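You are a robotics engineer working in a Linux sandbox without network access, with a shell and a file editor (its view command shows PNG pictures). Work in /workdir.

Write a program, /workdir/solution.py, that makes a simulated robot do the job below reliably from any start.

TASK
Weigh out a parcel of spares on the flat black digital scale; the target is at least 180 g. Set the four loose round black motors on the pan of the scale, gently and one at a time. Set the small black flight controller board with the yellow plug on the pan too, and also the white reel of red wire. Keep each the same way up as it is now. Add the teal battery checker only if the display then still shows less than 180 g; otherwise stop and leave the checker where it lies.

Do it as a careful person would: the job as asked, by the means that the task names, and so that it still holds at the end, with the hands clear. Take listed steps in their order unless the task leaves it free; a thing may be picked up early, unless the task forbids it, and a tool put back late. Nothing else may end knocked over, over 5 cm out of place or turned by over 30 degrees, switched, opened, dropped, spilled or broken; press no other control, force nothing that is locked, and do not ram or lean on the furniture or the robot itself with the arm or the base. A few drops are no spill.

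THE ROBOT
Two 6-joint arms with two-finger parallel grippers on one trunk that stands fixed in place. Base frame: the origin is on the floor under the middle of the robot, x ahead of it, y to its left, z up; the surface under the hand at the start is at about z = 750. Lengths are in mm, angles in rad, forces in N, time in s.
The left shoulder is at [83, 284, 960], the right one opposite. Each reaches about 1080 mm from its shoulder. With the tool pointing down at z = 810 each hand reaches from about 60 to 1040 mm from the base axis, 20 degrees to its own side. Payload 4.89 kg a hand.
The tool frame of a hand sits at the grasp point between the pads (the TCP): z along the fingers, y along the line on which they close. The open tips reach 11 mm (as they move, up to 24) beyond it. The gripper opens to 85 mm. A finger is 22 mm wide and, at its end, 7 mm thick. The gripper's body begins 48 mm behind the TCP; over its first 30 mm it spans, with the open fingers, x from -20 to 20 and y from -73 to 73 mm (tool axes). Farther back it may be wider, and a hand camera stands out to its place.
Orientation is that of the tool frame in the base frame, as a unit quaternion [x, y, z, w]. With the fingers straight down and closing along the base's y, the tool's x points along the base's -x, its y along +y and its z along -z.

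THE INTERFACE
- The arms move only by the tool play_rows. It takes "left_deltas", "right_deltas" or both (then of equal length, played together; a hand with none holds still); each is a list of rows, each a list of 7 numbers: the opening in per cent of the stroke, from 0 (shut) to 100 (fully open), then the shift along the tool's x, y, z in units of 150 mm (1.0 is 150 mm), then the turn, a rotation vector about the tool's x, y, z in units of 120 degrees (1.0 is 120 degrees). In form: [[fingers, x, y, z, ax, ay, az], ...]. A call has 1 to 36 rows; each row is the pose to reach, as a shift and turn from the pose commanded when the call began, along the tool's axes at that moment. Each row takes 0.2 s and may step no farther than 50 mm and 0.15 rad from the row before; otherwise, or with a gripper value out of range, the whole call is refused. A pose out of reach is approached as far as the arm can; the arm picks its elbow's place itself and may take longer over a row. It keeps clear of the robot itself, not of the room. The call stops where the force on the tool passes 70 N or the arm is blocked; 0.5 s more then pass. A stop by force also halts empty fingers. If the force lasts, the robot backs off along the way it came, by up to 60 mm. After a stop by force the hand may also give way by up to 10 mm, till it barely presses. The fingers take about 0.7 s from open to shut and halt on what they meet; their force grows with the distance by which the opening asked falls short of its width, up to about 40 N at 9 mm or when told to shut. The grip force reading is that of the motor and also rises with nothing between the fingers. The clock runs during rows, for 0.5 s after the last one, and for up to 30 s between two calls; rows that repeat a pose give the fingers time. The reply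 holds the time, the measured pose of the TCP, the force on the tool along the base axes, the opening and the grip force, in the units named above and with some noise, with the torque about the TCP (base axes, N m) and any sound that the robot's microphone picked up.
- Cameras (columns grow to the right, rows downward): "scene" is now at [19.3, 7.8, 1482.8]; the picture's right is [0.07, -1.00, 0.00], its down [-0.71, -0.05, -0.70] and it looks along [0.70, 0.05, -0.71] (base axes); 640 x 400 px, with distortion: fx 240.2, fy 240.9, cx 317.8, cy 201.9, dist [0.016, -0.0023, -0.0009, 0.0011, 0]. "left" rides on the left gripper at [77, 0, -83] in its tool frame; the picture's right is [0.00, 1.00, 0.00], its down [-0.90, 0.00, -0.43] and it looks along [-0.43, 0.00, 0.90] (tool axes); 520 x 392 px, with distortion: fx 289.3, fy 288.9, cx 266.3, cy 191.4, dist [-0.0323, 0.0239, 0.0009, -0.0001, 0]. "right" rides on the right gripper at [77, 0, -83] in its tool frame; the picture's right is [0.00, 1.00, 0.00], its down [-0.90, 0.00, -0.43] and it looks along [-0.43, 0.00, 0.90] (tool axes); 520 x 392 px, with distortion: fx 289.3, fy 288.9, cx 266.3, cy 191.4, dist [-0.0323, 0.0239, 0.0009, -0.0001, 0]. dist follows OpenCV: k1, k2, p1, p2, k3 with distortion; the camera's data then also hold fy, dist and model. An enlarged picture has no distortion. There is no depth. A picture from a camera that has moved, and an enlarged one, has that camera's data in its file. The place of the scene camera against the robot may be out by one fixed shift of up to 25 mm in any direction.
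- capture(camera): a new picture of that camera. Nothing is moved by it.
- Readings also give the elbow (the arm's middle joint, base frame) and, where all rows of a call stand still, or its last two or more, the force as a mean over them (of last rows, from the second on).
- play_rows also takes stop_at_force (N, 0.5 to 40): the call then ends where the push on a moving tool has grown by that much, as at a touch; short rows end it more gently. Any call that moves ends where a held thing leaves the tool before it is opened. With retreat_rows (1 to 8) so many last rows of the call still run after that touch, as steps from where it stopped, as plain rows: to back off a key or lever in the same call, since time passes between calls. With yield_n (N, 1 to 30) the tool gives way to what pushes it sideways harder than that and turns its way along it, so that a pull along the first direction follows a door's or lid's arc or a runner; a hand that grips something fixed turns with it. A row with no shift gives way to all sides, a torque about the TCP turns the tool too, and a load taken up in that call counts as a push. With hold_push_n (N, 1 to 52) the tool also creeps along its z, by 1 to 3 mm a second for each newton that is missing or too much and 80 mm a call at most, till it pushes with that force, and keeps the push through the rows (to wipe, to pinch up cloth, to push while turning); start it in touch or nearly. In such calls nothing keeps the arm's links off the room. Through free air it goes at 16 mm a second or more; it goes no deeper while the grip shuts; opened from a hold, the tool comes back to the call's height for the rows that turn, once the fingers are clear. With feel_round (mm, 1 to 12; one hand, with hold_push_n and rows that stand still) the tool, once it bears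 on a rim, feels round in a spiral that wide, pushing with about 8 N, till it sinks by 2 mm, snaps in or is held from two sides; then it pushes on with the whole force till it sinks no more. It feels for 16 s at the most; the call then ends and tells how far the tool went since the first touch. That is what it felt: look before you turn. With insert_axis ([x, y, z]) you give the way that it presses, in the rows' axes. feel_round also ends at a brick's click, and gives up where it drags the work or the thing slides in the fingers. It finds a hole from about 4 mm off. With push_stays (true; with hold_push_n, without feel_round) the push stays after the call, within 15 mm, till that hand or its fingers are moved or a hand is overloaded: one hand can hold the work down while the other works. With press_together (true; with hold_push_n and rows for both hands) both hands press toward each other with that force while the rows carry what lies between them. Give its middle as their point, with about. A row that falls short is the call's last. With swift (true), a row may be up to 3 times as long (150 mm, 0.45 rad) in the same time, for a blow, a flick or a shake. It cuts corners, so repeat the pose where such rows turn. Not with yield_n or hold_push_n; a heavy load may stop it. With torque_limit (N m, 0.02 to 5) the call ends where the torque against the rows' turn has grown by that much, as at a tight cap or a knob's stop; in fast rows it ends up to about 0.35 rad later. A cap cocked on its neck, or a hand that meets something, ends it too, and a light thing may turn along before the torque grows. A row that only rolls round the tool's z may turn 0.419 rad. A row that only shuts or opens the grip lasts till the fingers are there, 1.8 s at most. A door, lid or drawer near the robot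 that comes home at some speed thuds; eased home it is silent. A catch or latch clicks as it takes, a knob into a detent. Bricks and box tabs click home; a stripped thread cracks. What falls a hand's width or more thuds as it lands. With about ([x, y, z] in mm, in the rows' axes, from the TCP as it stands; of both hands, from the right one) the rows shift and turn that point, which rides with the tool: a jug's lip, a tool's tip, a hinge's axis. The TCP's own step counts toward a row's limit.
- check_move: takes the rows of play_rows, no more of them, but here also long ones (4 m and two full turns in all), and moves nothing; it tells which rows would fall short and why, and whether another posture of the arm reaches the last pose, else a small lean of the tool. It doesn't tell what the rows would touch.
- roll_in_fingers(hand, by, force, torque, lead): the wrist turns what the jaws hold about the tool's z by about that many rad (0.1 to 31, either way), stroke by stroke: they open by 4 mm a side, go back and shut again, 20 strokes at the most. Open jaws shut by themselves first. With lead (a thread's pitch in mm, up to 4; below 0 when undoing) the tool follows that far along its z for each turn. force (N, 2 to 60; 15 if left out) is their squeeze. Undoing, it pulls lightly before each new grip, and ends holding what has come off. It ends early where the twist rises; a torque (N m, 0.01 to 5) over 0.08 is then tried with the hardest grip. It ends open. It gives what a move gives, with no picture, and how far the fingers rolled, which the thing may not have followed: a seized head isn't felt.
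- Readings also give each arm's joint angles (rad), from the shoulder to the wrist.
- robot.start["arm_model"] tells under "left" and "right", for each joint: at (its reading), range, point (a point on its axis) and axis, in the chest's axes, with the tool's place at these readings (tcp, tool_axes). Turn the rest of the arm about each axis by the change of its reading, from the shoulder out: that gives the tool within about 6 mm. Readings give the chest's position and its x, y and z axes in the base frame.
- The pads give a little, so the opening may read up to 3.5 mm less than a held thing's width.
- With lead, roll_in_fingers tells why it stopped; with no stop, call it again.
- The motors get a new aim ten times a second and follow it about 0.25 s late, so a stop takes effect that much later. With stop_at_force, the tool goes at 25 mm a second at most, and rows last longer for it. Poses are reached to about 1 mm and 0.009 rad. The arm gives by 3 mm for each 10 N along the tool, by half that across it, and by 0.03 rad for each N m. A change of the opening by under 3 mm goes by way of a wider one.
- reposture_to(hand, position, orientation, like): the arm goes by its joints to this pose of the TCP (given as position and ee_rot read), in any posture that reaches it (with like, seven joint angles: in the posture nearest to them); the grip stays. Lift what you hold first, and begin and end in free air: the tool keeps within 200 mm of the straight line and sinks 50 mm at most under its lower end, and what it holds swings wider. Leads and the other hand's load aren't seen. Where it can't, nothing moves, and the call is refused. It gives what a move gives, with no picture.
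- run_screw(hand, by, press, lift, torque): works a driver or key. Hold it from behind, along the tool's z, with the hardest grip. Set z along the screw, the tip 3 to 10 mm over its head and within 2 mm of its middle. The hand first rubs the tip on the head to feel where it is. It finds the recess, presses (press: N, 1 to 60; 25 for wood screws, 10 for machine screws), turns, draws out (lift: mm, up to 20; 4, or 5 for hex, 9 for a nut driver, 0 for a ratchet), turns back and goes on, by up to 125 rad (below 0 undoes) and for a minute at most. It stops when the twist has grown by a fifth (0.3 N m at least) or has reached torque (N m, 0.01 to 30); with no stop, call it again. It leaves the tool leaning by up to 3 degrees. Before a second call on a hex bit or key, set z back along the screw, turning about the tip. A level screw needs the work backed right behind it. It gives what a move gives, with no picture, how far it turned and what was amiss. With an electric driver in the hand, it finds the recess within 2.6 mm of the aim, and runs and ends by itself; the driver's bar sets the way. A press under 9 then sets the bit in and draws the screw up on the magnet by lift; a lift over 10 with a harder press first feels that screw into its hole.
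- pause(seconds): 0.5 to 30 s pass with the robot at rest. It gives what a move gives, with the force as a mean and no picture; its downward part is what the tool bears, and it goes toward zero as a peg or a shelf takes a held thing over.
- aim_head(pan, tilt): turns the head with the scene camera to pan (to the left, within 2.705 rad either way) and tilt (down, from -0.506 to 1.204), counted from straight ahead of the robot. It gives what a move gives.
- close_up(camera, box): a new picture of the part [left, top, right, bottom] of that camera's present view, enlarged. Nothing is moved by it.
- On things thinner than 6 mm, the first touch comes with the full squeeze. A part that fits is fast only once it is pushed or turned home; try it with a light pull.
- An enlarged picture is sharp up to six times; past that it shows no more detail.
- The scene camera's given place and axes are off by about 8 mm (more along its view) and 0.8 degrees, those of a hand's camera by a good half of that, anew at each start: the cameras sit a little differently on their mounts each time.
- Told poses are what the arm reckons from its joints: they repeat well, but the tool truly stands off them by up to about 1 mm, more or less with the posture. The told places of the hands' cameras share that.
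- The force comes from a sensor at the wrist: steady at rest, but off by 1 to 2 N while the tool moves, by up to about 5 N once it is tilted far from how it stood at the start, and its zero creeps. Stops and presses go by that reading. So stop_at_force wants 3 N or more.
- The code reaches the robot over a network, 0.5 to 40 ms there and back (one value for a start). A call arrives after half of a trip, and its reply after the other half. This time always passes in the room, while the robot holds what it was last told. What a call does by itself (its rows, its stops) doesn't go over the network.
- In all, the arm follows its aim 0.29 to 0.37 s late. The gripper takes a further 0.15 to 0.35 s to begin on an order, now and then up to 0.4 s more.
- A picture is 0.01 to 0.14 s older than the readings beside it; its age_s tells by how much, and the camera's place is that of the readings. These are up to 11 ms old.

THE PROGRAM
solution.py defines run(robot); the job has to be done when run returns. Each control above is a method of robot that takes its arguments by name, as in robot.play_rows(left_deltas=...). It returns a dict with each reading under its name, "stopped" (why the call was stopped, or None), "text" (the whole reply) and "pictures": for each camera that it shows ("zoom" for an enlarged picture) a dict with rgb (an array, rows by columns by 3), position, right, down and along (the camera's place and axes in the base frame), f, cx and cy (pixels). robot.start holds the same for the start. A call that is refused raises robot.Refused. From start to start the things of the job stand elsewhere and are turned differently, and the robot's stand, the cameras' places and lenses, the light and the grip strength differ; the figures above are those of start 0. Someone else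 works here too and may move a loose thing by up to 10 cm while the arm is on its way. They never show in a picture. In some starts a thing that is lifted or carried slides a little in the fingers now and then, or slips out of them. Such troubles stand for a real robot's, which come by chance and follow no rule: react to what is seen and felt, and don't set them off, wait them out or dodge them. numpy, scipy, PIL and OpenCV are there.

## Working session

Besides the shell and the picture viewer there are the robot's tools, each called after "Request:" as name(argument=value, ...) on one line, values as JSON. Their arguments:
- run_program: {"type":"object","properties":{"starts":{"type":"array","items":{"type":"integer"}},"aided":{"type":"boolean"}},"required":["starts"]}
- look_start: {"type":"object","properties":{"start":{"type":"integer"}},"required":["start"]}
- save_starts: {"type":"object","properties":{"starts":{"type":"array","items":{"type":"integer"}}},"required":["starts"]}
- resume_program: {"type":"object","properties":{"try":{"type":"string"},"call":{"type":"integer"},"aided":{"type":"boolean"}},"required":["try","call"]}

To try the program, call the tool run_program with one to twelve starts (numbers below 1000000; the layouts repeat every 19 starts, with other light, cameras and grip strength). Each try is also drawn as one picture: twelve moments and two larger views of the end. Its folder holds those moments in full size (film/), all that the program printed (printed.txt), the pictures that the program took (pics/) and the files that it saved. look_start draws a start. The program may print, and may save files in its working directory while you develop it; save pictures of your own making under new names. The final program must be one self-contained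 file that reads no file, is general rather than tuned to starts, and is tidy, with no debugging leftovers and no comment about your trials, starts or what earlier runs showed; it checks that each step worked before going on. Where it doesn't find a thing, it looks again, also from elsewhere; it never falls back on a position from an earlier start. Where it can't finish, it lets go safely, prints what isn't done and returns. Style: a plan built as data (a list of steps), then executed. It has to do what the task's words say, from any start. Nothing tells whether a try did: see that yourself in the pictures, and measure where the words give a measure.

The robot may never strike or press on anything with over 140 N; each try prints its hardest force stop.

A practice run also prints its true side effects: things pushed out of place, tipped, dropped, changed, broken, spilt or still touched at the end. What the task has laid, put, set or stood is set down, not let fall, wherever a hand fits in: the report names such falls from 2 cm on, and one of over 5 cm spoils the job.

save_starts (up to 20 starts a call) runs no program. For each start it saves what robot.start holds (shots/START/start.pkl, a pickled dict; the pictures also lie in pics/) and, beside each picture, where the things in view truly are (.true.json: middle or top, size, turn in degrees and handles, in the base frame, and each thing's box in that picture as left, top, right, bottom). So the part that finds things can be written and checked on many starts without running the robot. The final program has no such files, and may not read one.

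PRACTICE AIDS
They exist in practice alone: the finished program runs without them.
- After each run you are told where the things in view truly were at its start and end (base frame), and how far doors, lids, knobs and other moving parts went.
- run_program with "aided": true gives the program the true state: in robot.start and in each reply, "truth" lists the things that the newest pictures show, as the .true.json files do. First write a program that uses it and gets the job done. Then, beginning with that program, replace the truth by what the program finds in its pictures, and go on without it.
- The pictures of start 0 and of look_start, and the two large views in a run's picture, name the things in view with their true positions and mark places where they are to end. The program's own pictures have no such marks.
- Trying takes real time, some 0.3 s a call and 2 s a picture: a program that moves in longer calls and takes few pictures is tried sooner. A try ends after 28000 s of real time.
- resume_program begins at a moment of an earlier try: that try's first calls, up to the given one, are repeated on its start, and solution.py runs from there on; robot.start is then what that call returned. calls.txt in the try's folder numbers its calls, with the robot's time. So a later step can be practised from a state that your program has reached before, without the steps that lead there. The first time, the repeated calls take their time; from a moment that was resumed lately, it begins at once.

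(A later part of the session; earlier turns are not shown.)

```bash
cd /workdir; python3 -c "
import json,pickle
for i in range(19):
    print('=== ',i)
    s=pickle.load(open(f'shots/{i}/start.pkl','rb'))
    print(s['left_position'],s['right_position'],s['head pan, tilt'],s['chest position'],s['chest axes'][0], s['pictures']['scene']['position'], s['pictures']['scene']['f'], s['pictures']['left']['f'], s['pictures']['left']['rgb'].shape)
    seen=set()
    for c in ['scene','left','right']:
        d=json.load(open(f'shots/{i}/pics/000_{c}.true.json'))
        for t in d['things']:
            if any(w in t['name'] for w in ['stick','switch','battery wire','battery pack']): continue
            k=(t['name'],tuple(t.get('centre',t.get('top',[]))))
            if k in seen: continue
            seen.add(k)
            print('  ',{a:b for a,b in t.items() if a not in('box',)})
"
```

```text
===  0
[610.2, 377.8, 1022.1] [598.2, -199.9, 985.3] [0.073, 0.796] [0.0, 0.1, 959.9] [1.0, -0.0002, 0.0] [  19.3    7.8 1482.8] 240.2 289.3 (392, 520, 3)
   {'name': 'wire reel', 'centre': [345.0, -279.0, 764.0], 'size': [60.0, 58.0, 28.0], 'yaw': -63.0, 'tilt': 0, 'foot_top_z': [750.0, 778.0]}
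   {'name': 'digital scale pan', 'top': [540.0, 215.0, 768.0], 'size': [146.0, 140.0], 'yaw': 0.0}
   {'name': 'flight controller board', 'centre': [897.0, 125.0, 754.0], 'size': [54.0, 48.0, 8.0], 'yaw': 59.0, 'tilt': 0, 'foot_top_z': [750.0, 758.0]}
   {'name': 'spare motor', 'centre': [481.0, -43.0, 752.0], 'size': [25.0, 25.0, 3.0], 'yaw': 162.0, 'tilt': 0, 'foot_top_z': [750.0, 753.0]}
   {'name': 'spare motor', 'centre': [282.0, 166.0, 752.0], 'size': [25.0, 25.0, 3.0], 'yaw': -128.0, 'tilt': 0, 'foot_top_z': [750.0, 753.0]}
===  1
[594.1, 360.7, 955.5] [626.0, -154.4, 1012.4] [-0.141, 0.984] [-0.0, -0.0, 960.0] [1.0, -0.0002, 0.0] [   3.3  -12.6 1464.3] 279.8 289.3 (392, 520, 3)
   {'name': 'wire reel', 'centre': [453.0, -178.0, 764.0], 'size': [60.0, 58.0, 28.0], 'yaw': -164.0, 'tilt': 0, 'foot_top_z': [750.0, 778.0]}
   {'name': 'digital scale pan', 'top': [540.0, 165.0, 768.0], 'size': [146.0, 140.0], 'yaw': 0.0}
   {'name': 'flight controller board', 'centre': [924.0, 98.0, 754.0], 'size': [54.0, 48.0, 8.0], 'yaw': 50.0, 'tilt': 0, 'foot_top_z': [750.0, 758.0]}
   {'name': 'spare motor', 'centre': [292.0, 53.0, 752.0], 'size': [25.0, 25.0, 3.0], 'yaw': -36.0, 'tilt': 0, 'foot_top_z': [750.0, 753.0]}
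   {'name': 'blue prop nut', 'centre': [651.0, 398.0, 789.0], 'size': [9.0, 8.0, 7.0], 'yaw': -90.0, 'tilt': 0, 'foot_top_z': [786.0, 793.0]}
   {'name': 'yellow propeller', 'centre': [647.0, 410.0, 784.0], 'size': [105.0, 112.0, 9.0], 'yaw': -90.0, 'tilt': 0, 'foot_top_z': [779.0, 788.0]}
   {'name': 'rear right motor', 'centre': [651.0, 398.0, 772.0], 'moves': 'turns', 'axis': [0.0, 0.0, 1.0], 'pivot': [651.0, 398.0, 770.0], 'now': -0.0, 'shut_open': [0.0, 360.0]}
   {'name': 'green prop nut', 'centre': [715.0, 281.0, 789.0], 'size': [9.0, 8.0, 7.0], 'yaw': -90.0, 'tilt': 0, 'foot_top_z': [786.0, 793.0]}
   {'name': 'front battery strap', 'centre': [746.0, 382.0, 796.0], 'moves': 'turns', 'axis': [0.88, 0.47, 0.0], 'pivot': [758.0, 388.0, 778.0], 'now': 0.0, 'shut_open': [-20.0, 20.0]}
   {'name': 'pink propeller', 'centre': [699.0, 280.0, 784.0], 'size': [113.0, 98.0, 9.0], 'yaw': -90.0, 'tilt': 0, 'foot_top_z': [779.0, 788.0]}
   {'name': "drone's battery socket", 'centre': [688.0, 488.0, 791.0], 'size': [16.0, 9.0, 22.0], 'yaw': 61.0, 'tilt': 65, 'foot_top_z': [780.0, 801.0]}
===  2
[622.5, 365.8, 1020.2] [562.6, -205.7, 1057.4] [0.052, 0.86] [-0.1, -0.0, 960.0] [1.0, -0.0002, 0.0] [  14.6    5.3 1476.2] 291.6 289.3 (392, 520, 3)
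   {'name': 'wire reel', 'centre': [410.0, -177.0, 764.0], 'size': [60.0, 58.0, 28.0], 'yaw': -52.0, 'tilt': 0, 'foot_top_z': [750.0, 778.0]}
   {'name': 'digital scale pan', 'top': [540.0, 115.0, 768.0], 'size': [146.0, 140.0], 'yaw': 0.0}
   {'name': 'flight controller board', 'centre': [689.0, 13.0, 754.0], 'size': [54.0, 48.0, 8.0], 'yaw': 12.0, 'tilt': 0, 'foot_top_z': [750.0, 758.0]}
   {'name': 'spare motor', 'centre': [320.0, 25.0, 752.0], 'size': [25.0, 25.0, 3.0], 'yaw': 157.0, 'tilt': 0, 'foot_top_z': [750.0, 753.0]}
   {'name': 'spare motor', 'centre': [278.0, -136.0, 752.0], 'size': [25.0, 25.0, 3.0], 'yaw': -85.0, 'tilt': 0, 'foot_top_z': [750.0, 753.0]}
   {'name': 'spare motor', 'centre': [266.0, 68.0, 752.0], 'size': [25.0, 25.0, 3.0], 'yaw': -64.0, 'tilt': 0, 'foot_top_z': [750.0, 753.0]}
   {'name': 'spare motor', 'centre': [254.0, 179.0, 752.0], 'size': [25.0, 25.0, 3.0], 'yaw': -95.0, 'tilt': 0, 'foot_top_z': [750.0, 753.0]}
   {'name': 'blue prop nut', 'centre': [651.0, 348.0, 789.0], 'size': [9.0, 8.0, 7.0], 'yaw': -90.0, 'tilt': 0, 'foot_top_z': [786.0, 793.0]}
   {'name': 'yellow propeller', 'centre': [647.0, 360.0, 784.0], 'size': [105.0, 112.0, 9.0], 'yaw': -90.0, 'tilt': 0, 'foot_top_z': [779.0, 788.0]}
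   {'name': "drone's battery socket", 'centre': [688.0, 438.0, 791.0], 'size': [16.0, 9.0, 22.0], 'yaw': 61.0, 'tilt': 65, 'foot_top_z': [780.0, 801.0]}
   {'name': 'rear right motor', 'centre': [651.0, 348.0, 772.0], 'moves': 'turns', 'axis': [0.0, 0.0, 1.0], 'pivot': [651.0, 348.0, 770.0], 'now': -0.0, 'shut_open': [0.0, 360.0]}
   {'name': 'front battery strap', 'centre': [746.0, 332.0, 796.0], 'moves': 'turns', 'axis': [0.88, 0.47, 0.0], 'pivot': [758.0, 338.0, 778.0], 'now': 0.0, 'shut_open': [-20.0, 20.0]}
   {'name': 'black drone power wire', 'centre': [711.0, 420.0, 781.0], 'corners': [[724.0, 407.0, 775.0], [695.0, 430.0, 787.0], [695.0, 430.0, 787.0], [724.0, 407.0, 775.0]], 'top_z': 787.0}
   {'name': 'red drone power wire', 'centre': [708.0, 420.0, 778.0], 'corners': [[719.0, 405.0, 775.0], [698.0, 435.0, 785.0], [698.0, 435.0, 785.0], [719.0, 405.0, 775.0]], 'top_z': 785.0}
===  3
[663.4, 347.5, 1054.3] [700.8, -323.1, 997.4] [-0.262, 1.056] [0.2, 0.0, 960.0] [1.0, -0.0002, 0.0] [  -5.4  -21.6 1458. ] 265.1 289.3 (392, 520, 3)
   {'name': 'wire reel', 'centre': [361.0, -376.0, 764.0], 'size': [60.0, 58.0, 28.0], 'yaw': 16.0, 'tilt': 0, 'foot_top_z': [750.0, 778.0]}
   {'name': 'digital scale pan', 'top': [590.0, 165.0, 768.0], 'size': [146.0, 140.0], 'yaw': 0.0}
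   {'name': 'flight controller board', 'centre': [1009.0, 120.0, 754.0], 'size': [54.0, 48.0, 8.0], 'yaw': -158.0, 'tilt': 0, 'foot_top_z': [750.0, 758.0]}
   {'name': 'spare motor', 'centre': [310.0, 172.0, 752.0], 'size': [25.0, 25.0, 3.0], 'yaw': -6.0, 'tilt': 0, 'foot_top_z': [750.0, 753.0]}
   {'name': 'voltage dial', 'centre': [776.0, -339.0, 786.0], 'handles': [[773.0, -339.0, 786.0]], 'moves': 'turns', 'axis': [1.0, -0.02, 0.0], 'pivot': [787.0, -339.0, 786.0], 'now': -100.0, 'shut_open': [-100.0, 100.0]}
   {'name': "blue pack's plug", 'centre': [723.0, -316.0, 754.0], 'size': [15.0, 8.0, 22.0], 'yaw': -87.0, 'tilt': 90, 'foot_top_z': [750.0, 758.0]}
   {'name': 'bench power supply', 'centre': [848.0, -340.0, 802.0], 'size': [96.0, 138.0, 105.0], 'yaw': -91.0, 'tilt': 0, 'foot_top_z': [750.0, 855.0]}
   {'name': 'test lead socket', 'centre': [663.0, -355.0, 754.0], 'size': [12.0, 7.0, 22.0], 'yaw': -90.0, 'tilt': 90, 'foot_top_z': [750.0, 757.0]}
   {'name': "red pack's plug", 'centre': [723.0, -273.0, 754.0], 'size': [15.0, 8.0, 22.0], 'yaw': -94.0, 'tilt': 90, 'foot_top_z': [750.0, 758.0]}
===  4
[526.1, 194.0, 1001.3] [682.5, -305.8, 1063.0] [-0.323, 1.107] [-0.1, -0.0, 959.9] [1.0, -0.0002, 0.0] [ -11.6  -24.9 1453.9] 265.6 289.3 (392, 520, 3)
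   {'name': 'wire reel', 'centre': [397.0, -369.0, 764.0], 'size': [60.0, 58.0, 28.0], 'yaw': -125.0, 'tilt': 0, 'foot_top_z': [750.0, 778.0]}
   {'name': 'digital scale pan', 'top': [540.0, 165.0, 768.0], 'size': [146.0, 140.0], 'yaw': 0.0}
   {'name': 'flight controller board', 'centre': [936.0, 115.0, 754.0], 'size': [54.0, 48.0, 8.0], 'yaw': -30.0, 'tilt': 0, 'foot_top_z': [750.0, 758.0]}
   {'name': 'spare motor', 'centre': [252.0, -60.0, 752.0], 'size': [25.0, 25.0, 3.0], 'yaw': 96.0, 'tilt': 0, 'foot_top_z': [750.0, 753.0]}
   {'name': 'spare motor', 'centre': [415.0, 25.0, 752.0], 'size': [25.0, 25.0, 3.0], 'yaw': 107.0, 'tilt': 0, 'foot_top_z': [750.0, 753.0]}
   {'name': 'spare motor', 'centre': [401.0, 94.0, 752.0], 'size': [25.0, 25.0, 3.0], 'yaw': -177.0, 'tilt': 0, 'foot_top_z': [750.0, 753.0]}
   {'name': 'digital scale', 'centre': [540.0, 147.0, 759.0], 'size': [170.0, 220.0, 18.0], 'yaw': 0.0, 'tilt': 0, 'foot_top_z': [750.0, 768.0]}
   {'name': 'digital scale tare button', 'centre': [595.0, 61.0, 769.0], 'handles': [[595.0, 61.0, 771.0]], 'moves': 'slides', 'axis': [0.0, 0.0, -1.0], 'now': -0.0, 'shut_open': [0.0, 2.0]}
   {'name': 'voltage dial', 'centre': [726.0, -339.0, 786.0], 'handles': [[723.0, -339.0, 786.0]], 'moves': 'turns', 'axis': [1.0, -0.02, 0.0], 'pivot': [737.0, -339.0, 786.0], 'now': -100.0, 'shut_open': [-100.0, 100.0]}
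   {'name': 'charger start key', 'centre': [769.0, -206.0, 808.0], 'handles': [[769.0, -206.0, 810.0]], 'moves': 'slides', 'axis': [0.0, 0.0, -1.0], 'now': -0.0, 'shut_open': [0.0, 2.0]}
   {'name': 'bench power supply', 'centre': [798.0, -340.0, 802.0], 'size': [96.0, 138.0, 105.0], 'yaw': -91.0, 'tilt': 0, 'foot_top_z': [750.0, 855.0]}
   {'name': "spare motor's bell", 'centre': [401.0, 94.0, 762.0], 'moves': 'turns', 'axis': [0.0, 0.0, 1.0], 'pivot': [401.0, 94.0, 760.0], 'now': 0.0, 'shut_open': [0.0, 360.0]}
   {'name': 'neon aerial holder', 'centre': [694.0, 167.0, 782.0], 'size': [58.0, 69.0, 63.0], 'yaw': 25.0, 'tilt': 0, 'foot_top_z': [750.0, 813.0]}
   {'name': 'green prop nut', 'centre': [715.0, 281.0, 789.0], 'size': [9.0, 8.0, 7.0], 'yaw': -90.0, 'tilt': 0, 'foot_top_z': [786.0, 793.0]}
===  5
[683.0, 347.9, 1012.8] [542.6, -140.7, 1030.2] [0.199, 0.86] [-0.1, 0.1, 960.0] [1.0, -0.0002, 0.0] [  12.7   20.  1476.2] 270.5 289.3 (392, 520, 3)
   {'name': 'wire reel', 'centre': [295.0, -266.0, 764.0], 'size': [60.0, 58.0, 28.0], 'yaw': 172.0, 'tilt': 0, 'foot_top_z': [750.0, 778.0]}
   {'name': 'digital scale pan', 'top': [540.0, 165.0, 768.0], 'size': [146.0, 140.0], 'yaw': 0.0}
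   {'name': 'flight controller board', 'centre': [892.0, 69.0, 754.0], 'size': [54.0, 48.0, 8.0], 'yaw': -101.0, 'tilt': 0, 'foot_top_z': [750.0, 758.0]}
   {'name': 'spare motor', 'centre': [438.0, -2.0, 752.0], 'size': [25.0, 25.0, 3.0], 'yaw': 73.0, 'tilt': 0, 'foot_top_z': [750.0, 753.0]}
   {'name': 'spare motor', 'centre': [368.0, 33.0, 752.0], 'size': [25.0, 25.0, 3.0], 'yaw': 178.0, 'tilt': 0, 'foot_top_z': [750.0, 753.0]}
   {'name': 'spare motor', 'centre': [305.0, 69.0, 752.0], 'size': [25.0, 25.0, 3.0], 'yaw': 87.0, 'tilt': 0, 'foot_top_z': [750.0, 753.0]}
   {'name': 'spare motor', 'centre': [320.0, 252.0, 752.0], 'size': [25.0, 25.0, 3.0], 'yaw': 122.0, 'tilt': 0, 'foot_top_z': [750.0, 753.0]}
   {'name': 'front battery strap', 'centre': [746.0, 382.0, 796.0], 'moves': 'turns', 'axis': [0.88, 0.47, 0.0], 'pivot': [758.0, 388.0, 778.0], 'now': 0.0, 'shut_open': [-20.0, 20.0]}
   {'name': 'blue prop nut', 'centre': [651.0, 398.0, 789.0], 'size': [9.0, 8.0, 7.0], 'yaw': -90.0, 'tilt': 0, 'foot_top_z': [786.0, 793.0]}
   {'name': 'green prop nut', 'centre': [715.0, 281.0, 789.0], 'size': [9.0, 8.0, 7.0], 'yaw': -90.0, 'tilt': 0, 'foot_top_z': [786.0, 793.0]}
   {'name': 'yellow propeller', 'centre': [647.0, 410.0, 784.0], 'size': [105.0, 112.0, 9.0], 'yaw': -90.0, 'tilt': 0, 'foot_top_z': [779.0, 788.0]}
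   {'name': 'pink propeller', 'centre': [699.0, 280.0, 784.0], 'size': [113.0, 98.0, 9.0], 'yaw': -90.0, 'tilt': 0, 'foot_top_z': [779.0, 788.0]}
   {'name': 'rear battery strap', 'centre': [749.0, 420.0, 786.0], 'moves': 'turns', 'axis': [0.88, 0.47, 0.0], 'pivot': [742.0, 417.0, 778.0], 'now': 0.0, 'shut_open': [-20.0, 20.0]}
   {'name': 'rear right motor', 'centre': [651.0, 398.0, 772.0], 'moves': 'turns', 'axis': [0.0, 0.0, 1.0], 'pivot': [651.0, 398.0, 770.0], 'now': -0.0, 'shut_open': [0.0, 360.0]}
===  6
[613.1, 238.5, 990.2] [534.1, -315.9, 1003.5] [-0.108, 0.96] [-0.0, -0.1, 960.0] [1.0, 0.0, 0.0] [   5.9  -10.1 1466.5] 316.9 289.3 (392, 520, 3)
   {'name': 'wire reel', 'centre': [410.0, -386.0, 764.0], 'size': [60.0, 58.0, 28.0], 'yaw': -131.0, 'tilt': 0, 'foot_top_z': [750.0, 778.0]}
   {'name': 'digital scale pan', 'top': [490.0, 115.0, 768.0], 'size': [146.0, 140.0], 'yaw': 0.0}
   {'name': 'flight controller board', 'centre': [850.0, 16.0, 754.0], 'size': [54.0, 48.0, 8.0], 'yaw': -82.0, 'tilt': 0, 'foot_top_z': [750.0, 758.0]}
   {'name': 'spare motor', 'centre': [450.0, -65.0, 752.0], 'size': [25.0, 25.0, 3.0], 'yaw': -176.0, 'tilt': 0, 'foot_top_z': [750.0, 753.0]}
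   {'name': 'spare motor', 'centre': [236.0, -104.0, 752.0], 'size': [25.0, 25.0, 3.0], 'yaw': 133.0, 'tilt': 0, 'foot_top_z': [750.0, 753.0]}
   {'name': 'spare motor', 'centre': [260.0, -36.0, 752.0], 'size': [25.0, 25.0, 3.0], 'yaw': 106.0, 'tilt': 0, 'foot_top_z': [750.0, 753.0]}
   {'name': 'spare motor', 'centre': [217.0, 172.0, 752.0], 'size': [25.0, 25.0, 3.0], 'yaw': -158.0, 'tilt': 0, 'foot_top_z': [750.0, 753.0]}
   {'name': 'green prop nut', 'centre': [665.0, 231.0, 789.0], 'size': [9.0, 8.0, 7.0], 'yaw': -90.0, 'tilt': 0, 'foot_top_z': [786.0, 793.0]}
   {'name': 'pink propeller', 'centre': [649.0, 231.0, 784.0], 'size': [113.0, 98.0, 9.0], 'yaw': -90.0, 'tilt': 0, 'foot_top_z': [779.0, 788.0]}
   {'name': 'front right motor', 'centre': [665.0, 231.0, 772.0], 'moves': 'turns', 'axis': [0.0, 0.0, 1.0], 'pivot': [665.0, 231.0, 770.0], 'now': -0.0, 'shut_open': [0.0, 360.0]}
   {'name': 'blue prop nut', 'centre': [601.0, 348.0, 789.0], 'size': [9.0, 8.0, 7.0], 'yaw': -90.0, 'tilt': 0, 'foot_top_z': [786.0, 793.0]}
   {'name': 'front battery strap', 'centre': [696.0, 332.0, 796.0], 'moves': 'turns', 'axis': [0.88, 0.47, 0.0], 'pivot': [708.0, 338.0, 778.0], 'now': 0.0, 'shut_open': [-20.0, 20.0]}
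   {'name': 'yellow propeller', 'centre': [597.0, 360.0, 784.0], 'size': [105.0, 112.0, 9.0], 'yaw': -90.0, 'tilt': 0, 'foot_top_z': [779.0, 788.0]}
===  7
[684.4, 353.0, 1045.4] [532.5, -174.9, 1013.7] [0.344, 0.885] [0.1, -0.2, 960.1] [1.0, -0.0002, 0.0] [   7.    33.3 1473.7] 333.7 289.3 (392, 520, 3)
   {'name': 'wire reel', 'centre': [421.0, -131.0, 764.0], 'size': [60.0, 58.0, 28.0], 'yaw': -87.0, 'tilt': 0, 'foot_top_z': [750.0, 778.0]}
   {'name': 'digital scale pan', 'top': [540.0, 165.0, 768.0], 'size': [146.0, 140.0], 'yaw': 0.0}
   {'name': 'flight controller board', 'centre': [899.0, 87.0, 754.0], 'size': [54.0, 48.0, 8.0], 'yaw': -144.0, 'tilt': 0, 'foot_top_z': [750.0, 758.0]}
   {'name': 'spare motor', 'centre': [462.0, -26.0, 752.0], 'size': [25.0, 25.0, 3.0], 'yaw': 146.0, 'tilt': 0, 'foot_top_z': [750.0, 753.0]}
   {'name': 'spare motor', 'centre': [403.0, 1.0, 752.0], 'size': [25.0, 25.0, 3.0], 'yaw': -22.0, 'tilt': 0, 'foot_top_z': [750.0, 753.0]}
   {'name': 'spare motor', 'centre': [418.0, 42.0, 752.0], 'size': [25.0, 25.0, 3.0], 'yaw': -145.0, 'tilt': 0, 'foot_top_z': [750.0, 753.0]}
   {'name': 'spare motor', 'centre': [264.0, 200.0, 752.0], 'size': [25.0, 25.0, 3.0], 'yaw': 19.0, 'tilt': 0, 'foot_top_z': [750.0, 753.0]}
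   {'name': 'radio controller', 'centre': [596.0, -139.0, 769.0], 'size': [157.0, 132.0, 38.0], 'yaw': -84.0, 'tilt': 0, 'foot_top_z': [750.0, 788.0]}
   {'name': 'front battery strap', 'centre': [746.0, 382.0, 796.0], 'moves': 'turns', 'axis': [0.88, 0.47, 0.0], 'pivot': [758.0, 388.0, 778.0], 'now': 0.0, 'shut_open': [-20.0, 20.0]}
   {'name': 'blue prop nut', 'centre': [651.0, 398.0, 789.0], 'size': [9.0, 8.0, 7.0], 'yaw': -90.0, 'tilt': 0, 'foot_top_z': [786.0, 793.0]}
   {'name': 'yellow propeller', 'centre': [647.0, 410.0, 784.0], 'size': [105.0, 112.0, 9.0], 'yaw': -90.0, 'tilt': 0, 'foot_top_z': [779.0, 788.0]}
===  8
[578.4, 223.3, 964.3] [708.4, -341.1, 985.1] [0.227, 0.908] [-0.1, -0.0, 960.0] [1.0, -0.0002, 0.0] [   8.5   21.8 1471.5] 279.0 289.3 (392, 520, 3)
< truncated lines 110-150 >
...aw': 125.0, 'tilt': 0, 'foot_top_z': [750.0, 753.0]}
   {'name': 'spare motor', 'centre': [268.0, -49.0, 752.0], 'size': [25.0, 25.0, 3.0], 'yaw': -40.0, 'tilt': 0, 'foot_top_z': [750.0, 753.0]}
   {'name': 'spare motor', 'centre': [393.0, 86.0, 752.0], 'size': [25.0, 25.0, 3.0], 'yaw': -139.0, 'tilt': 0, 'foot_top_z': [750.0, 753.0]}
   {'name': 'front battery strap', 'centre': [746.0, 382.0, 796.0], 'moves': 'turns', 'axis': [0.88, 0.47, 0.0], 'pivot': [758.0, 388.0, 778.0], 'now': 0.0, 'shut_open': [-20.0, 20.0]}
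   {'name': 'blue prop nut', 'centre': [651.0, 398.0, 789.0], 'size': [9.0, 8.0, 7.0], 'yaw': -90.0, 'tilt': 0, 'foot_top_z': [786.0, 793.0]}
   {'name': 'yellow propeller', 'centre': [647.0, 410.0, 784.0], 'size': [105.0, 112.0, 9.0], 'yaw': -90.0, 'tilt': 0, 'foot_top_z': [779.0, 788.0]}
   {'name': 'rear battery strap', 'centre': [749.0, 420.0, 786.0], 'moves': 'turns', 'axis': [0.88, 0.47, 0.0], 'pivot': [742.0, 417.0, 778.0], 'now': 0.0, 'shut_open': [-20.0, 20.0]}
   {'name': 'green prop nut', 'centre': [715.0, 281.0, 789.0], 'size': [9.0, 8.0, 7.0], 'yaw': -90.0, 'tilt': 0, 'foot_top_z': [786.0, 793.0]}
   {'name': 'rear right motor', 'centre': [651.0, 398.0, 772.0], 'moves': 'turns', 'axis': [0.0, 0.0, 1.0], 'pivot': [651.0, 398.0, 770.0], 'now': -0.0, 'shut_open': [0.0, 360.0]}
   {'name': 'pink propeller', 'centre': [699.0, 280.0, 784.0], 'size': [113.0, 98.0, 9.0], 'yaw': -90.0, 'tilt': 0, 'foot_top_z': [779.0, 788.0]}
   {'name': 'racing drone', 'centre': [751.0, 401.0, 782.0], 'size': [221.0, 216.0, 65.0], 'yaw': 28.0, 'tilt': 0, 'foot_top_z': [750.0, 815.0]}
   {'name': 'black drone power wire', 'centre': [711.0, 470.0, 781.0], 'corners': [[724.0, 457.0, 775.0], [695.0, 480.0, 787.0], [695.0, 480.0, 787.0], [724.0, 457.0, 775.0]], 'top_z': 787.0}
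   {'name': "drone's battery socket", 'centre': [688.0, 488.0, 791.0], 'size': [16.0, 9.0, 22.0], 'yaw': 61.0, 'tilt': 65, 'foot_top_z': [780.0, 801.0]}
===  12
[621.3, 426.3, 1036.7] [546.4, -123.1, 1024.8] [-0.244, 1.037] [0.0, 0.0, 960.1] [1.0, -0.0002, 0.0] [  -3.1  -20.7 1459.8] 244.6 289.3 (392, 520, 3)
   {'name': 'wire reel', 'centre': [338.0, -186.0, 764.0], 'size': [60.0, 58.0, 28.0], 'yaw': 140.0, 'tilt': 0, 'foot_top_z': [750.0, 778.0]}
   {'name': 'digital scale pan', 'top': [490.0, 215.0, 768.0], 'size': [146.0, 140.0], 'yaw': 0.0}
   {'name': 'flight controller board', 'centre': [893.0, 165.0, 754.0], 'size': [54.0, 48.0, 8.0], 'yaw': -85.0, 'tilt': 0, 'foot_top_z': [750.0, 758.0]}
   {'name': 'spare motor', 'centre': [436.0, -44.0, 752.0], 'size': [25.0, 25.0, 3.0], 'yaw': 107.0, 'tilt': 0, 'foot_top_z': [750.0, 753.0]}
   {'name': 'spare motor', 'centre': [242.0, 198.0, 752.0], 'size': [25.0, 25.0, 3.0], 'yaw': 58.0, 'tilt': 0, 'foot_top_z': [750.0, 753.0]}
   {'name': 'blue prop nut', 'centre': [601.0, 448.0, 789.0], 'size': [9.0, 8.0, 7.0], 'yaw': -90.0, 'tilt': 0, 'foot_top_z': [786.0, 793.0]}
   {'name': 'front battery strap', 'centre': [696.0, 432.0, 796.0], 'moves': 'turns', 'axis': [0.88, 0.47, 0.0], 'pivot': [708.0, 438.0, 778.0], 'now': 0.0, 'shut_open': [-20.0, 20.0]}
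   {'name': 'yellow propeller', 'centre': [597.0, 460.0, 784.0], 'size': [105.0, 112.0, 9.0], 'yaw': -90.0, 'tilt': 0, 'foot_top_z': [779.0, 788.0]}
   {'name': 'radio controller', 'centre': [546.0, -89.0, 769.0], 'size': [157.0, 132.0, 38.0], 'yaw': -84.0, 'tilt': 0, 'foot_top_z': [750.0, 788.0]}
   {'name': 'rear battery strap', 'centre': [699.0, 470.0, 786.0], 'moves': 'turns', 'axis': [0.88, 0.47, 0.0], 'pivot': [692.0, 467.0, 778.0], 'now': 0.0, 'shut_open': [-20.0, 20.0]}
===  13
[661.2, 447.7, 976.9] [537.4, -158.1, 1048.6] [0.063, 0.963] [-0.0, 0.0, 959.8] [1.0, -0.0002, 0.0] [   6.     5.8 1466.3] 244.2 289.3 (392, 520, 3)
   {'name': 'wire reel', 'centre': [257.0, -271.0, 764.0], 'size': [60.0, 58.0, 28.0], 'yaw': 101.0, 'tilt': 0, 'foot_top_z': [750.0, 778.0]}
   {'name': 'digital scale pan', 'top': [540.0, 215.0, 768.0], 'size': [146.0, 140.0], 'yaw': 0.0}
   {'name': 'flight controller board', 'centre': [937.0, 172.0, 754.0], 'size': [54.0, 48.0, 8.0], 'yaw': 166.0, 'tilt': 0, 'foot_top_z': [750.0, 758.0]}
   {'name': 'spare motor', 'centre': [423.0, 116.0, 752.0], 'size': [25.0, 25.0, 3.0], 'yaw': -97.0, 'tilt': 0, 'foot_top_z': [750.0, 753.0]}
   {'name': 'blue prop nut', 'centre': [651.0, 448.0, 789.0], 'size': [9.0, 8.0, 7.0], 'yaw': -90.0, 'tilt': 0, 'foot_top_z': [786.0, 793.0]}
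   {'name': 'yellow propeller', 'centre': [647.0, 460.0, 784.0], 'size': [105.0, 112.0, 9.0], 'yaw': -90.0, 'tilt': 0, 'foot_top_z': [779.0, 788.0]}
   {'name': 'front battery strap', 'centre': [746.0, 432.0, 796.0], 'moves': 'turns', 'axis': [0.88, 0.47, 0.0], 'pivot': [758.0, 438.0, 778.0], 'now': 0.0, 'shut_open': [-20.0, 20.0]}
   {'name': 'rear right motor', 'centre': [651.0, 448.0, 772.0], 'moves': 'turns', 'axis': [0.0, 0.0, 1.0], 'pivot': [651.0, 448.0, 770.0], 'now': -0.0, 'shut_open': [0.0, 360.0]}
   {'name': "drone's battery socket", 'centre': [688.0, 538.0, 791.0], 'size': [16.0, 9.0, 22.0], 'yaw': 61.0, 'tilt': 65, 'foot_top_z': [780.0, 801.0]}
   {'name': 'rear battery strap', 'centre': [749.0, 470.0, 786.0], 'moves': 'turns', 'axis': [0.88, 0.47, 0.0], 'pivot': [742.0, 467.0, 778.0], 'now': 0.0, 'shut_open': [-20.0, 20.0]}
   {'name': 'black drone power wire', 'centre': [711.0, 520.0, 781.0], 'corners': [[724.0, 507.0, 775.0], [695.0, 530.0, 787.0], [695.0, 530.0, 787.0], [724.0, 507.0, 775.0]], 'top_z': 787.0}
   {'name': 'red drone power wire', 'centre': [708.0, 520.0, 778.0], 'corners': [[719.0, 505.0, 775.0], [698.0, 535.0, 785.0], [698.0, 535.0, 785.0], [719.0, 505.0, 775.0]], 'top_z': 785.0}
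   {'name': 'green prop nut', 'centre': [715.0, 331.0, 789.0], 'size': [9.0, 8.0, 7.0], 'yaw': -90.0, 'tilt': 0, 'foot_top_z': [786.0, 793.0]}
   {'name': 'pink propeller', 'centre': [699.0, 330.0, 784.0], 'size': [113.0, 98.0, 9.0], 'yaw': -90.0, 'tilt': 0, 'foot_top_z': [779.0, 788.0]}
   {'name': 'racing drone', 'centre': [751.0, 451.0, 782.0], 'size': [221.0, 216.0, 65.0], 'yaw': 28.0, 'tilt': 0, 'foot_top_z': [750.0, 815.0]}
   {'name': 'front right motor', 'centre': [715.0, 331.0, 772.0], 'moves': 'turns', 'axis': [0.0, 0.0, 1.0], 'pivot': [715.0, 331.0, 770.0], 'now': -0.0, 'shut_open': [0.0, 360.0]}
===  14
[575.0, 283.3, 1034.8] [570.6, -213.6, 997.2] [-0.208, 0.946] [0.2, 0.1, 960.1] [1.0, -0.0002, 0.0] [   5.7  -19.2 1467.8] 248.6 289.3 (392, 520, 3)
   {'name': 'wire reel', 'centre': [446.0, -211.0, 764.0], 'size': [60.0, 58.0, 28.0], 'yaw': 43.0, 'tilt': 0, 'foot_top_z': [750.0, 778.0]}
   {'name': 'digital scale pan', 'top': [590.0, 165.0, 768.0], 'size': [146.0, 140.0], 'yaw': 0.0}
   {'name': 'flight controller board', 'centre': [988.0, 117.0, 754.0], 'size': [54.0, 48.0, 8.0], 'yaw': 171.0, 'tilt': 0, 'foot_top_z': [750.0, 758.0]}
   {'name': 'spare motor', 'centre': [456.0, -19.0, 752.0], 'size': [25.0, 25.0, 3.0], 'yaw': 160.0, 'tilt': 0, 'foot_top_z': [750.0, 753.0]}
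   {'name': 'radio controller', 'centre': [646.0, -139.0, 769.0], 'size': [157.0, 132.0, 38.0], 'yaw': -84.0, 'tilt': 0, 'foot_top_z': [750.0, 788.0]}
===  15
[517.7, 214.3, 1035.3] [524.7, -196.8, 1023.5] [-0.201, 1.051] [-0.1, 0.1, 960.0] [1.0, -0.0002, 0.0] [  -3.6  -16.7 1458.5] 314.1 289.3 (392, 520, 3)
   {'name': 'wire reel', 'centre': [322.0, -407.0, 764.0], 'size': [60.0, 58.0, 28.0], 'yaw': 17.0, 'tilt': 0, 'foot_top_z': [750.0, 778.0]}
   {'name': 'digital scale pan', 'top': [490.0, 115.0, 768.0], 'size': [146.0, 140.0], 'yaw': 0.0}
   {'name': 'flight controller board', 'centre': [916.0, 186.0, 754.0], 'size': [54.0, 48.0, 8.0], 'yaw': -91.0, 'tilt': 0, 'foot_top_z': [750.0, 758.0]}
   {'name': 'spare motor', 'centre': [326.0, -106.0, 752.0], 'size': [25.0, 25.0, 3.0], 'yaw': 162.0, 'tilt': 0, 'foot_top_z': [750.0, 753.0]}
   {'name': 'spare motor', 'centre': [245.0, -21.0, 752.0], 'size': [25.0, 25.0, 3.0], 'yaw': 83.0, 'tilt': 0, 'foot_top_z': [750.0, 753.0]}
   {'name': 'spare motor', 'centre': [252.0, 21.0, 752.0], 'size': [25.0, 25.0, 3.0], 'yaw': 123.0, 'tilt': 0, 'foot_top_z': [750.0, 753.0]}
   {'name': 'spare motor', 'centre': [243.0, 66.0, 752.0], 'size': [25.0, 25.0, 3.0], 'yaw': -78.0, 'tilt': 0, 'foot_top_z': [750.0, 753.0]}
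   {'name': 'radio controller', 'centre': [546.0, -189.0, 769.0], 'size': [157.0, 132.0, 38.0], 'yaw': -84.0, 'tilt': 0, 'foot_top_z': [750.0, 788.0]}
   {'name': 'green prop nut', 'centre': [665.0, 231.0, 789.0], 'size': [9.0, 8.0, 7.0], 'yaw': -90.0, 'tilt': 0, 'foot_top_z': [786.0, 793.0]}
   {'name': 'pink propeller', 'centre': [649.0, 230.0, 784.0], 'size': [113.0, 98.0, 9.0], 'yaw': -90.0, 'tilt': 0, 'foot_top_z': [779.0, 788.0]}
===  16
[525.1, 195.7, 1021.3] [654.4, -391.6, 967.0] [-0.332, 0.934] [-0.1, -0.2, 960.0] [1.0, 0.0, 0.0] [   3.6  -30.9 1469. ] 264.2 289.3 (392, 520, 3)
   {'name': 'wire reel', 'centre': [399.0, -338.0, 764.0], 'size': [60.0, 58.0, 28.0], 'yaw': -109.0, 'tilt': 0, 'foot_top_z': [750.0, 778.0]}
   {'name': 'digital scale pan', 'top': [540.0, 115.0, 768.0], 'size': [146.0, 140.0], 'yaw': 0.0}
   {'name': 'flight controller board', 'centre': [905.0, 43.0, 754.0], 'size': [54.0, 48.0, 8.0], 'yaw': -85.0, 'tilt': 0, 'foot_top_z': [750.0, 758.0]}
   {'name': 'spare motor', 'centre': [398.0, -95.0, 752.0], 'size': [25.0, 25.0, 3.0], 'yaw': 11.0, 'tilt': 0, 'foot_top_z': [750.0, 753.0]}
   {'name': 'spare motor', 'centre': [262.0, -108.0, 752.0], 'size': [25.0, 25.0, 3.0], 'yaw': 86.0, 'tilt': 0, 'foot_top_z': [750.0, 753.0]}
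   {'name': 'spare motor', 'centre': [242.0, -29.0, 752.0], 'size': [25.0, 25.0, 3.0], 'yaw': -53.0, 'tilt': 0, 'foot_top_z': [750.0, 753.0]}
   {'name': 'spare motor', 'centre': [268.0, 123.0, 752.0], 'size': [25.0, 25.0, 3.0], 'yaw': 172.0, 'tilt': 0, 'foot_top_z': [750.0, 753.0]}
   {'name': 'voltage dial', 'centre': [726.0, -389.0, 786.0], 'handles': [[723.0, -389.0, 786.0]], 'moves': 'turns', 'axis': [1.0, -0.02, 0.0], 'pivot': [737.0, -389.0, 786.0], 'now': -100.0, 'shut_open': [-100.0, 100.0]}
   {'name': "blue pack's plug", 'centre': [673.0, -366.0, 754.0], 'size': [15.0, 8.0, 22.0], 'yaw': -87.0, 'tilt': 90, 'foot_top_z': [750.0, 758.0]}
   {'name': 'test lead socket', 'centre': [613.0, -405.0, 754.0], 'size': [12.0, 7.0, 22.0], 'yaw': -90.0, 'tilt': 90, 'foot_top_z': [750.0, 757.0]}
   {'name': 'test lead', 'centre': [676.0, -434.0, 753.0], 'corners': [[731.0, -421.0, 764.0], [624.0, -405.0, 754.0], [658.0, -452.0, 752.0], [696.0, -456.0, 752.0]], 'top_z': 764.0}
   {'name': 'bench power supply', 'centre': [798.0, -390.0, 802.0], 'size': [96.0, 138.0, 105.0], 'yaw': -91.0, 'tilt': 0, 'foot_top_z': [750.0, 855.0]}
===  17
[600.7, 247.9, 979.0] [653.0, -311.3, 1060.4] [-0.136, 0.853] [0.1, -0.0, 960.1] [1.0, -0.0002, 0.0] [  14.3  -13.7 1476.8] 255.9 289.3 (392, 520, 3)
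   {'name': 'wire reel', 'centre': [456.0, -240.0, 764.0], 'size': [60.0, 58.0, 28.0], 'yaw': 71.0, 'tilt': 0, 'foot_top_z': [750.0, 778.0]}
   {'name': 'digital scale pan', 'top': [540.0, 115.0, 768.0], 'size': [146.0, 140.0], 'yaw': 0.0}
   {'name': 'flight controller board', 'centre': [906.0, 47.0, 754.0], 'size': [54.0, 48.0, 8.0], 'yaw': 78.0, 'tilt': 0, 'foot_top_z': [750.0, 758.0]}
   {'name': 'spare motor', 'centre': [266.0, -155.0, 752.0], 'size': [25.0, 25.0, 3.0], 'yaw': 14.0, 'tilt': 0, 'foot_top_z': [750.0, 753.0]}
   {'name': 'spare motor', 'centre': [286.0, 62.0, 752.0], 'size': [25.0, 25.0, 3.0], 'yaw': 16.0, 'tilt': 0, 'foot_top_z': [750.0, 753.0]}
   {'name': 'blue prop nut', 'centre': [651.0, 348.0, 789.0], 'size': [9.0, 8.0, 7.0], 'yaw': -90.0, 'tilt': 0, 'foot_top_z': [786.0, 793.0]}
   {'name': 'green prop nut', 'centre': [715.0, 231.0, 789.0], 'size': [9.0, 8.0, 7.0], 'yaw': -90.0, 'tilt': 0, 'foot_top_z': [786.0, 793.0]}
   {'name': 'yellow propeller', 'centre': [647.0, 360.0, 784.0], 'size': [105.0, 112.0, 9.0], 'yaw': -90.0, 'tilt': 0, 'foot_top_z': [779.0, 788.0]}
   {'name': 'pink propeller', 'centre': [699.0, 230.0, 784.0], 'size': [113.0, 98.0, 9.0], 'yaw': -90.0, 'tilt': 0, 'foot_top_z': [779.0, 788.0]}
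   {'name': 'rear right motor', 'centre': [651.0, 348.0, 772.0], 'moves': 'turns', 'axis': [0.0, 0.0, 1.0], 'pivot': [651.0, 348.0, 770.0], 'now': -0.0, 'shut_open': [0.0, 360.0]}
   {'name': 'front right motor', 'centre': [715.0, 231.0, 772.0], 'moves': 'turns', 'axis': [0.0, 0.0, 1.0], 'pivot': [715.0, 231.0, 770.0], 'now': -0.0, 'shut_open': [0.0, 360.0]}
   {'name': 'front battery strap', 'centre': [746.0, 332.0, 796.0], 'moves': 'turns', 'axis': [0.88, 0.47, 0.0], 'pivot': [758.0, 338.0, 778.0], 'now': 0.0, 'shut_open': [-20.0, 20.0]}
   {'name': 'neon aerial holder', 'centre': [694.0, 117.0, 782.0], 'size': [58.0, 69.0, 63.0], 'yaw': 25.0, 'tilt': 0, 'foot_top_z': [750.0, 813.0]}
   {'name': 'digital scale', 'centre': [540.0, 97.0, 759.0], 'size': [170.0, 220.0, 18.0], 'yaw': 0.0, 'tilt': 0, 'foot_top_z': [750.0, 768.0]}
   {'name': 'rear battery strap', 'centre': [749.0, 370.0, 786.0], 'moves': 'turns', 'axis': [0.88, 0.47, 0.0], 'pivot': [742.0, 367.0, 778.0], 'now': 0.0, 'shut_open': [-20.0, 20.0]}
===  18
[535.8, 165.2, 1049.7] [654.3, -243.6, 973.0] [0.073, 0.831] [0.1, -0.0, 960.1] [1.0, -0.0002, 0.0] [  16.9    7.5 1479.3] 317.7 289.3 (392, 520, 3)
   {'name': 'wire reel', 'centre': [349.0, -342.0, 764.0], 'size': [60.0, 58.0, 28.0], 'yaw': -134.0, 'tilt': 0, 'foot_top_z': [750.0, 778.0]}
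   {'name': 'digital scale pan', 'top': [540.0, 165.0, 768.0], 'size': [146.0, 140.0], 'yaw': 0.0}
   {'name': 'flight controller board', 'centre': [954.0, 118.0, 754.0], 'size': [54.0, 48.0, 8.0], 'yaw': -151.0, 'tilt': 0, 'foot_top_z': [750.0, 758.0]}
   {'name': 'spare motor', 'centre': [389.0, -98.0, 752.0], 'size': [25.0, 25.0, 3.0], 'yaw': 162.0, 'tilt': 0, 'foot_top_z': [750.0, 753.0]}
   {'name': 'spare motor', 'centre': [342.0, -43.0, 752.0], 'size': [25.0, 25.0, 3.0], 'yaw': 12.0, 'tilt': 0, 'foot_top_z': [750.0, 753.0]}
   {'name': 'spare motor', 'centre': [373.0, -12.0, 752.0], 'size': [25.0, 25.0, 3.0], 'yaw': -91.0, 'tilt': 0, 'foot_top_z': [750.0, 753.0]}
   {'name': 'spare motor', 'centre': [296.0, 109.0, 752.0], 'size': [25.0, 25.0, 3.0], 'yaw': 29.0, 'tilt': 0, 'foot_top_z': [750.0, 753.0]}
   {'name': 'charger start key', 'centre': [769.0, -206.0, 808.0], 'handles': [[769.0, -206.0, 810.0]], 'moves': 'slides', 'axis': [0.0, 0.0, -1.0], 'now': -0.0, 'shut_open': [0.0, 2.0]}
   {'name': 'charger mode dial', 'centre': [728.0, -207.0, 775.0], 'handles': [[725.0, -207.0, 775.0]], 'moves': 'turns', 'axis': [1.0, 0.03, 0.0], 'pivot': [739.0, -207.0, 775.0], 'now': 50.0, 'shut_open': [-50.0, 50.0]}
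   {'name': "red pack's plug", 'centre': [673.0, -273.0, 754.0], 'size': [15.0, 8.0, 22.0], 'yaw': -94.0, 'tilt': 90, 'foot_top_z': [750.0, 758.0]}
   {'name': 'voltage dial', 'centre': [726.0, -339.0, 786.0], 'handles': [[723.0, -339.0, 786.0]], 'moves': 'turns', 'axis': [1.0, -0.02, 0.0], 'pivot': [737.0, -339.0, 786.0], 'now': -100.0, 'shut_open': [-100.0, 100.0]}
```

```bash
cd /workdir; mkdir -p view; python3 -c "
import pickle,cv2,numpy as np
for g in range(0,19,4):
    ims=[]
    for i in range(g,g+4):
        s=pickle.load(open(f'shots/{min(i,18)}/start.pkl','rb'))
        im=s['pictures']['scene']['rgb'][:,:,::-1].copy()
        im=cv2.resize(im[110:400,60:600],None,fx=1.8,fy=1.8,interpolation=cv2.INTER_CUBIC)
        cv2.putText(im,str(i),(10,30),0,1,(0,255,255),2)
        ims.append(im)
    cv2.imwrite(f'view/sc{g}.png',np.vstack([np.hstack(ims[:2]),np.hstack(ims[2:])]))
"
```

```text
(no output)
```

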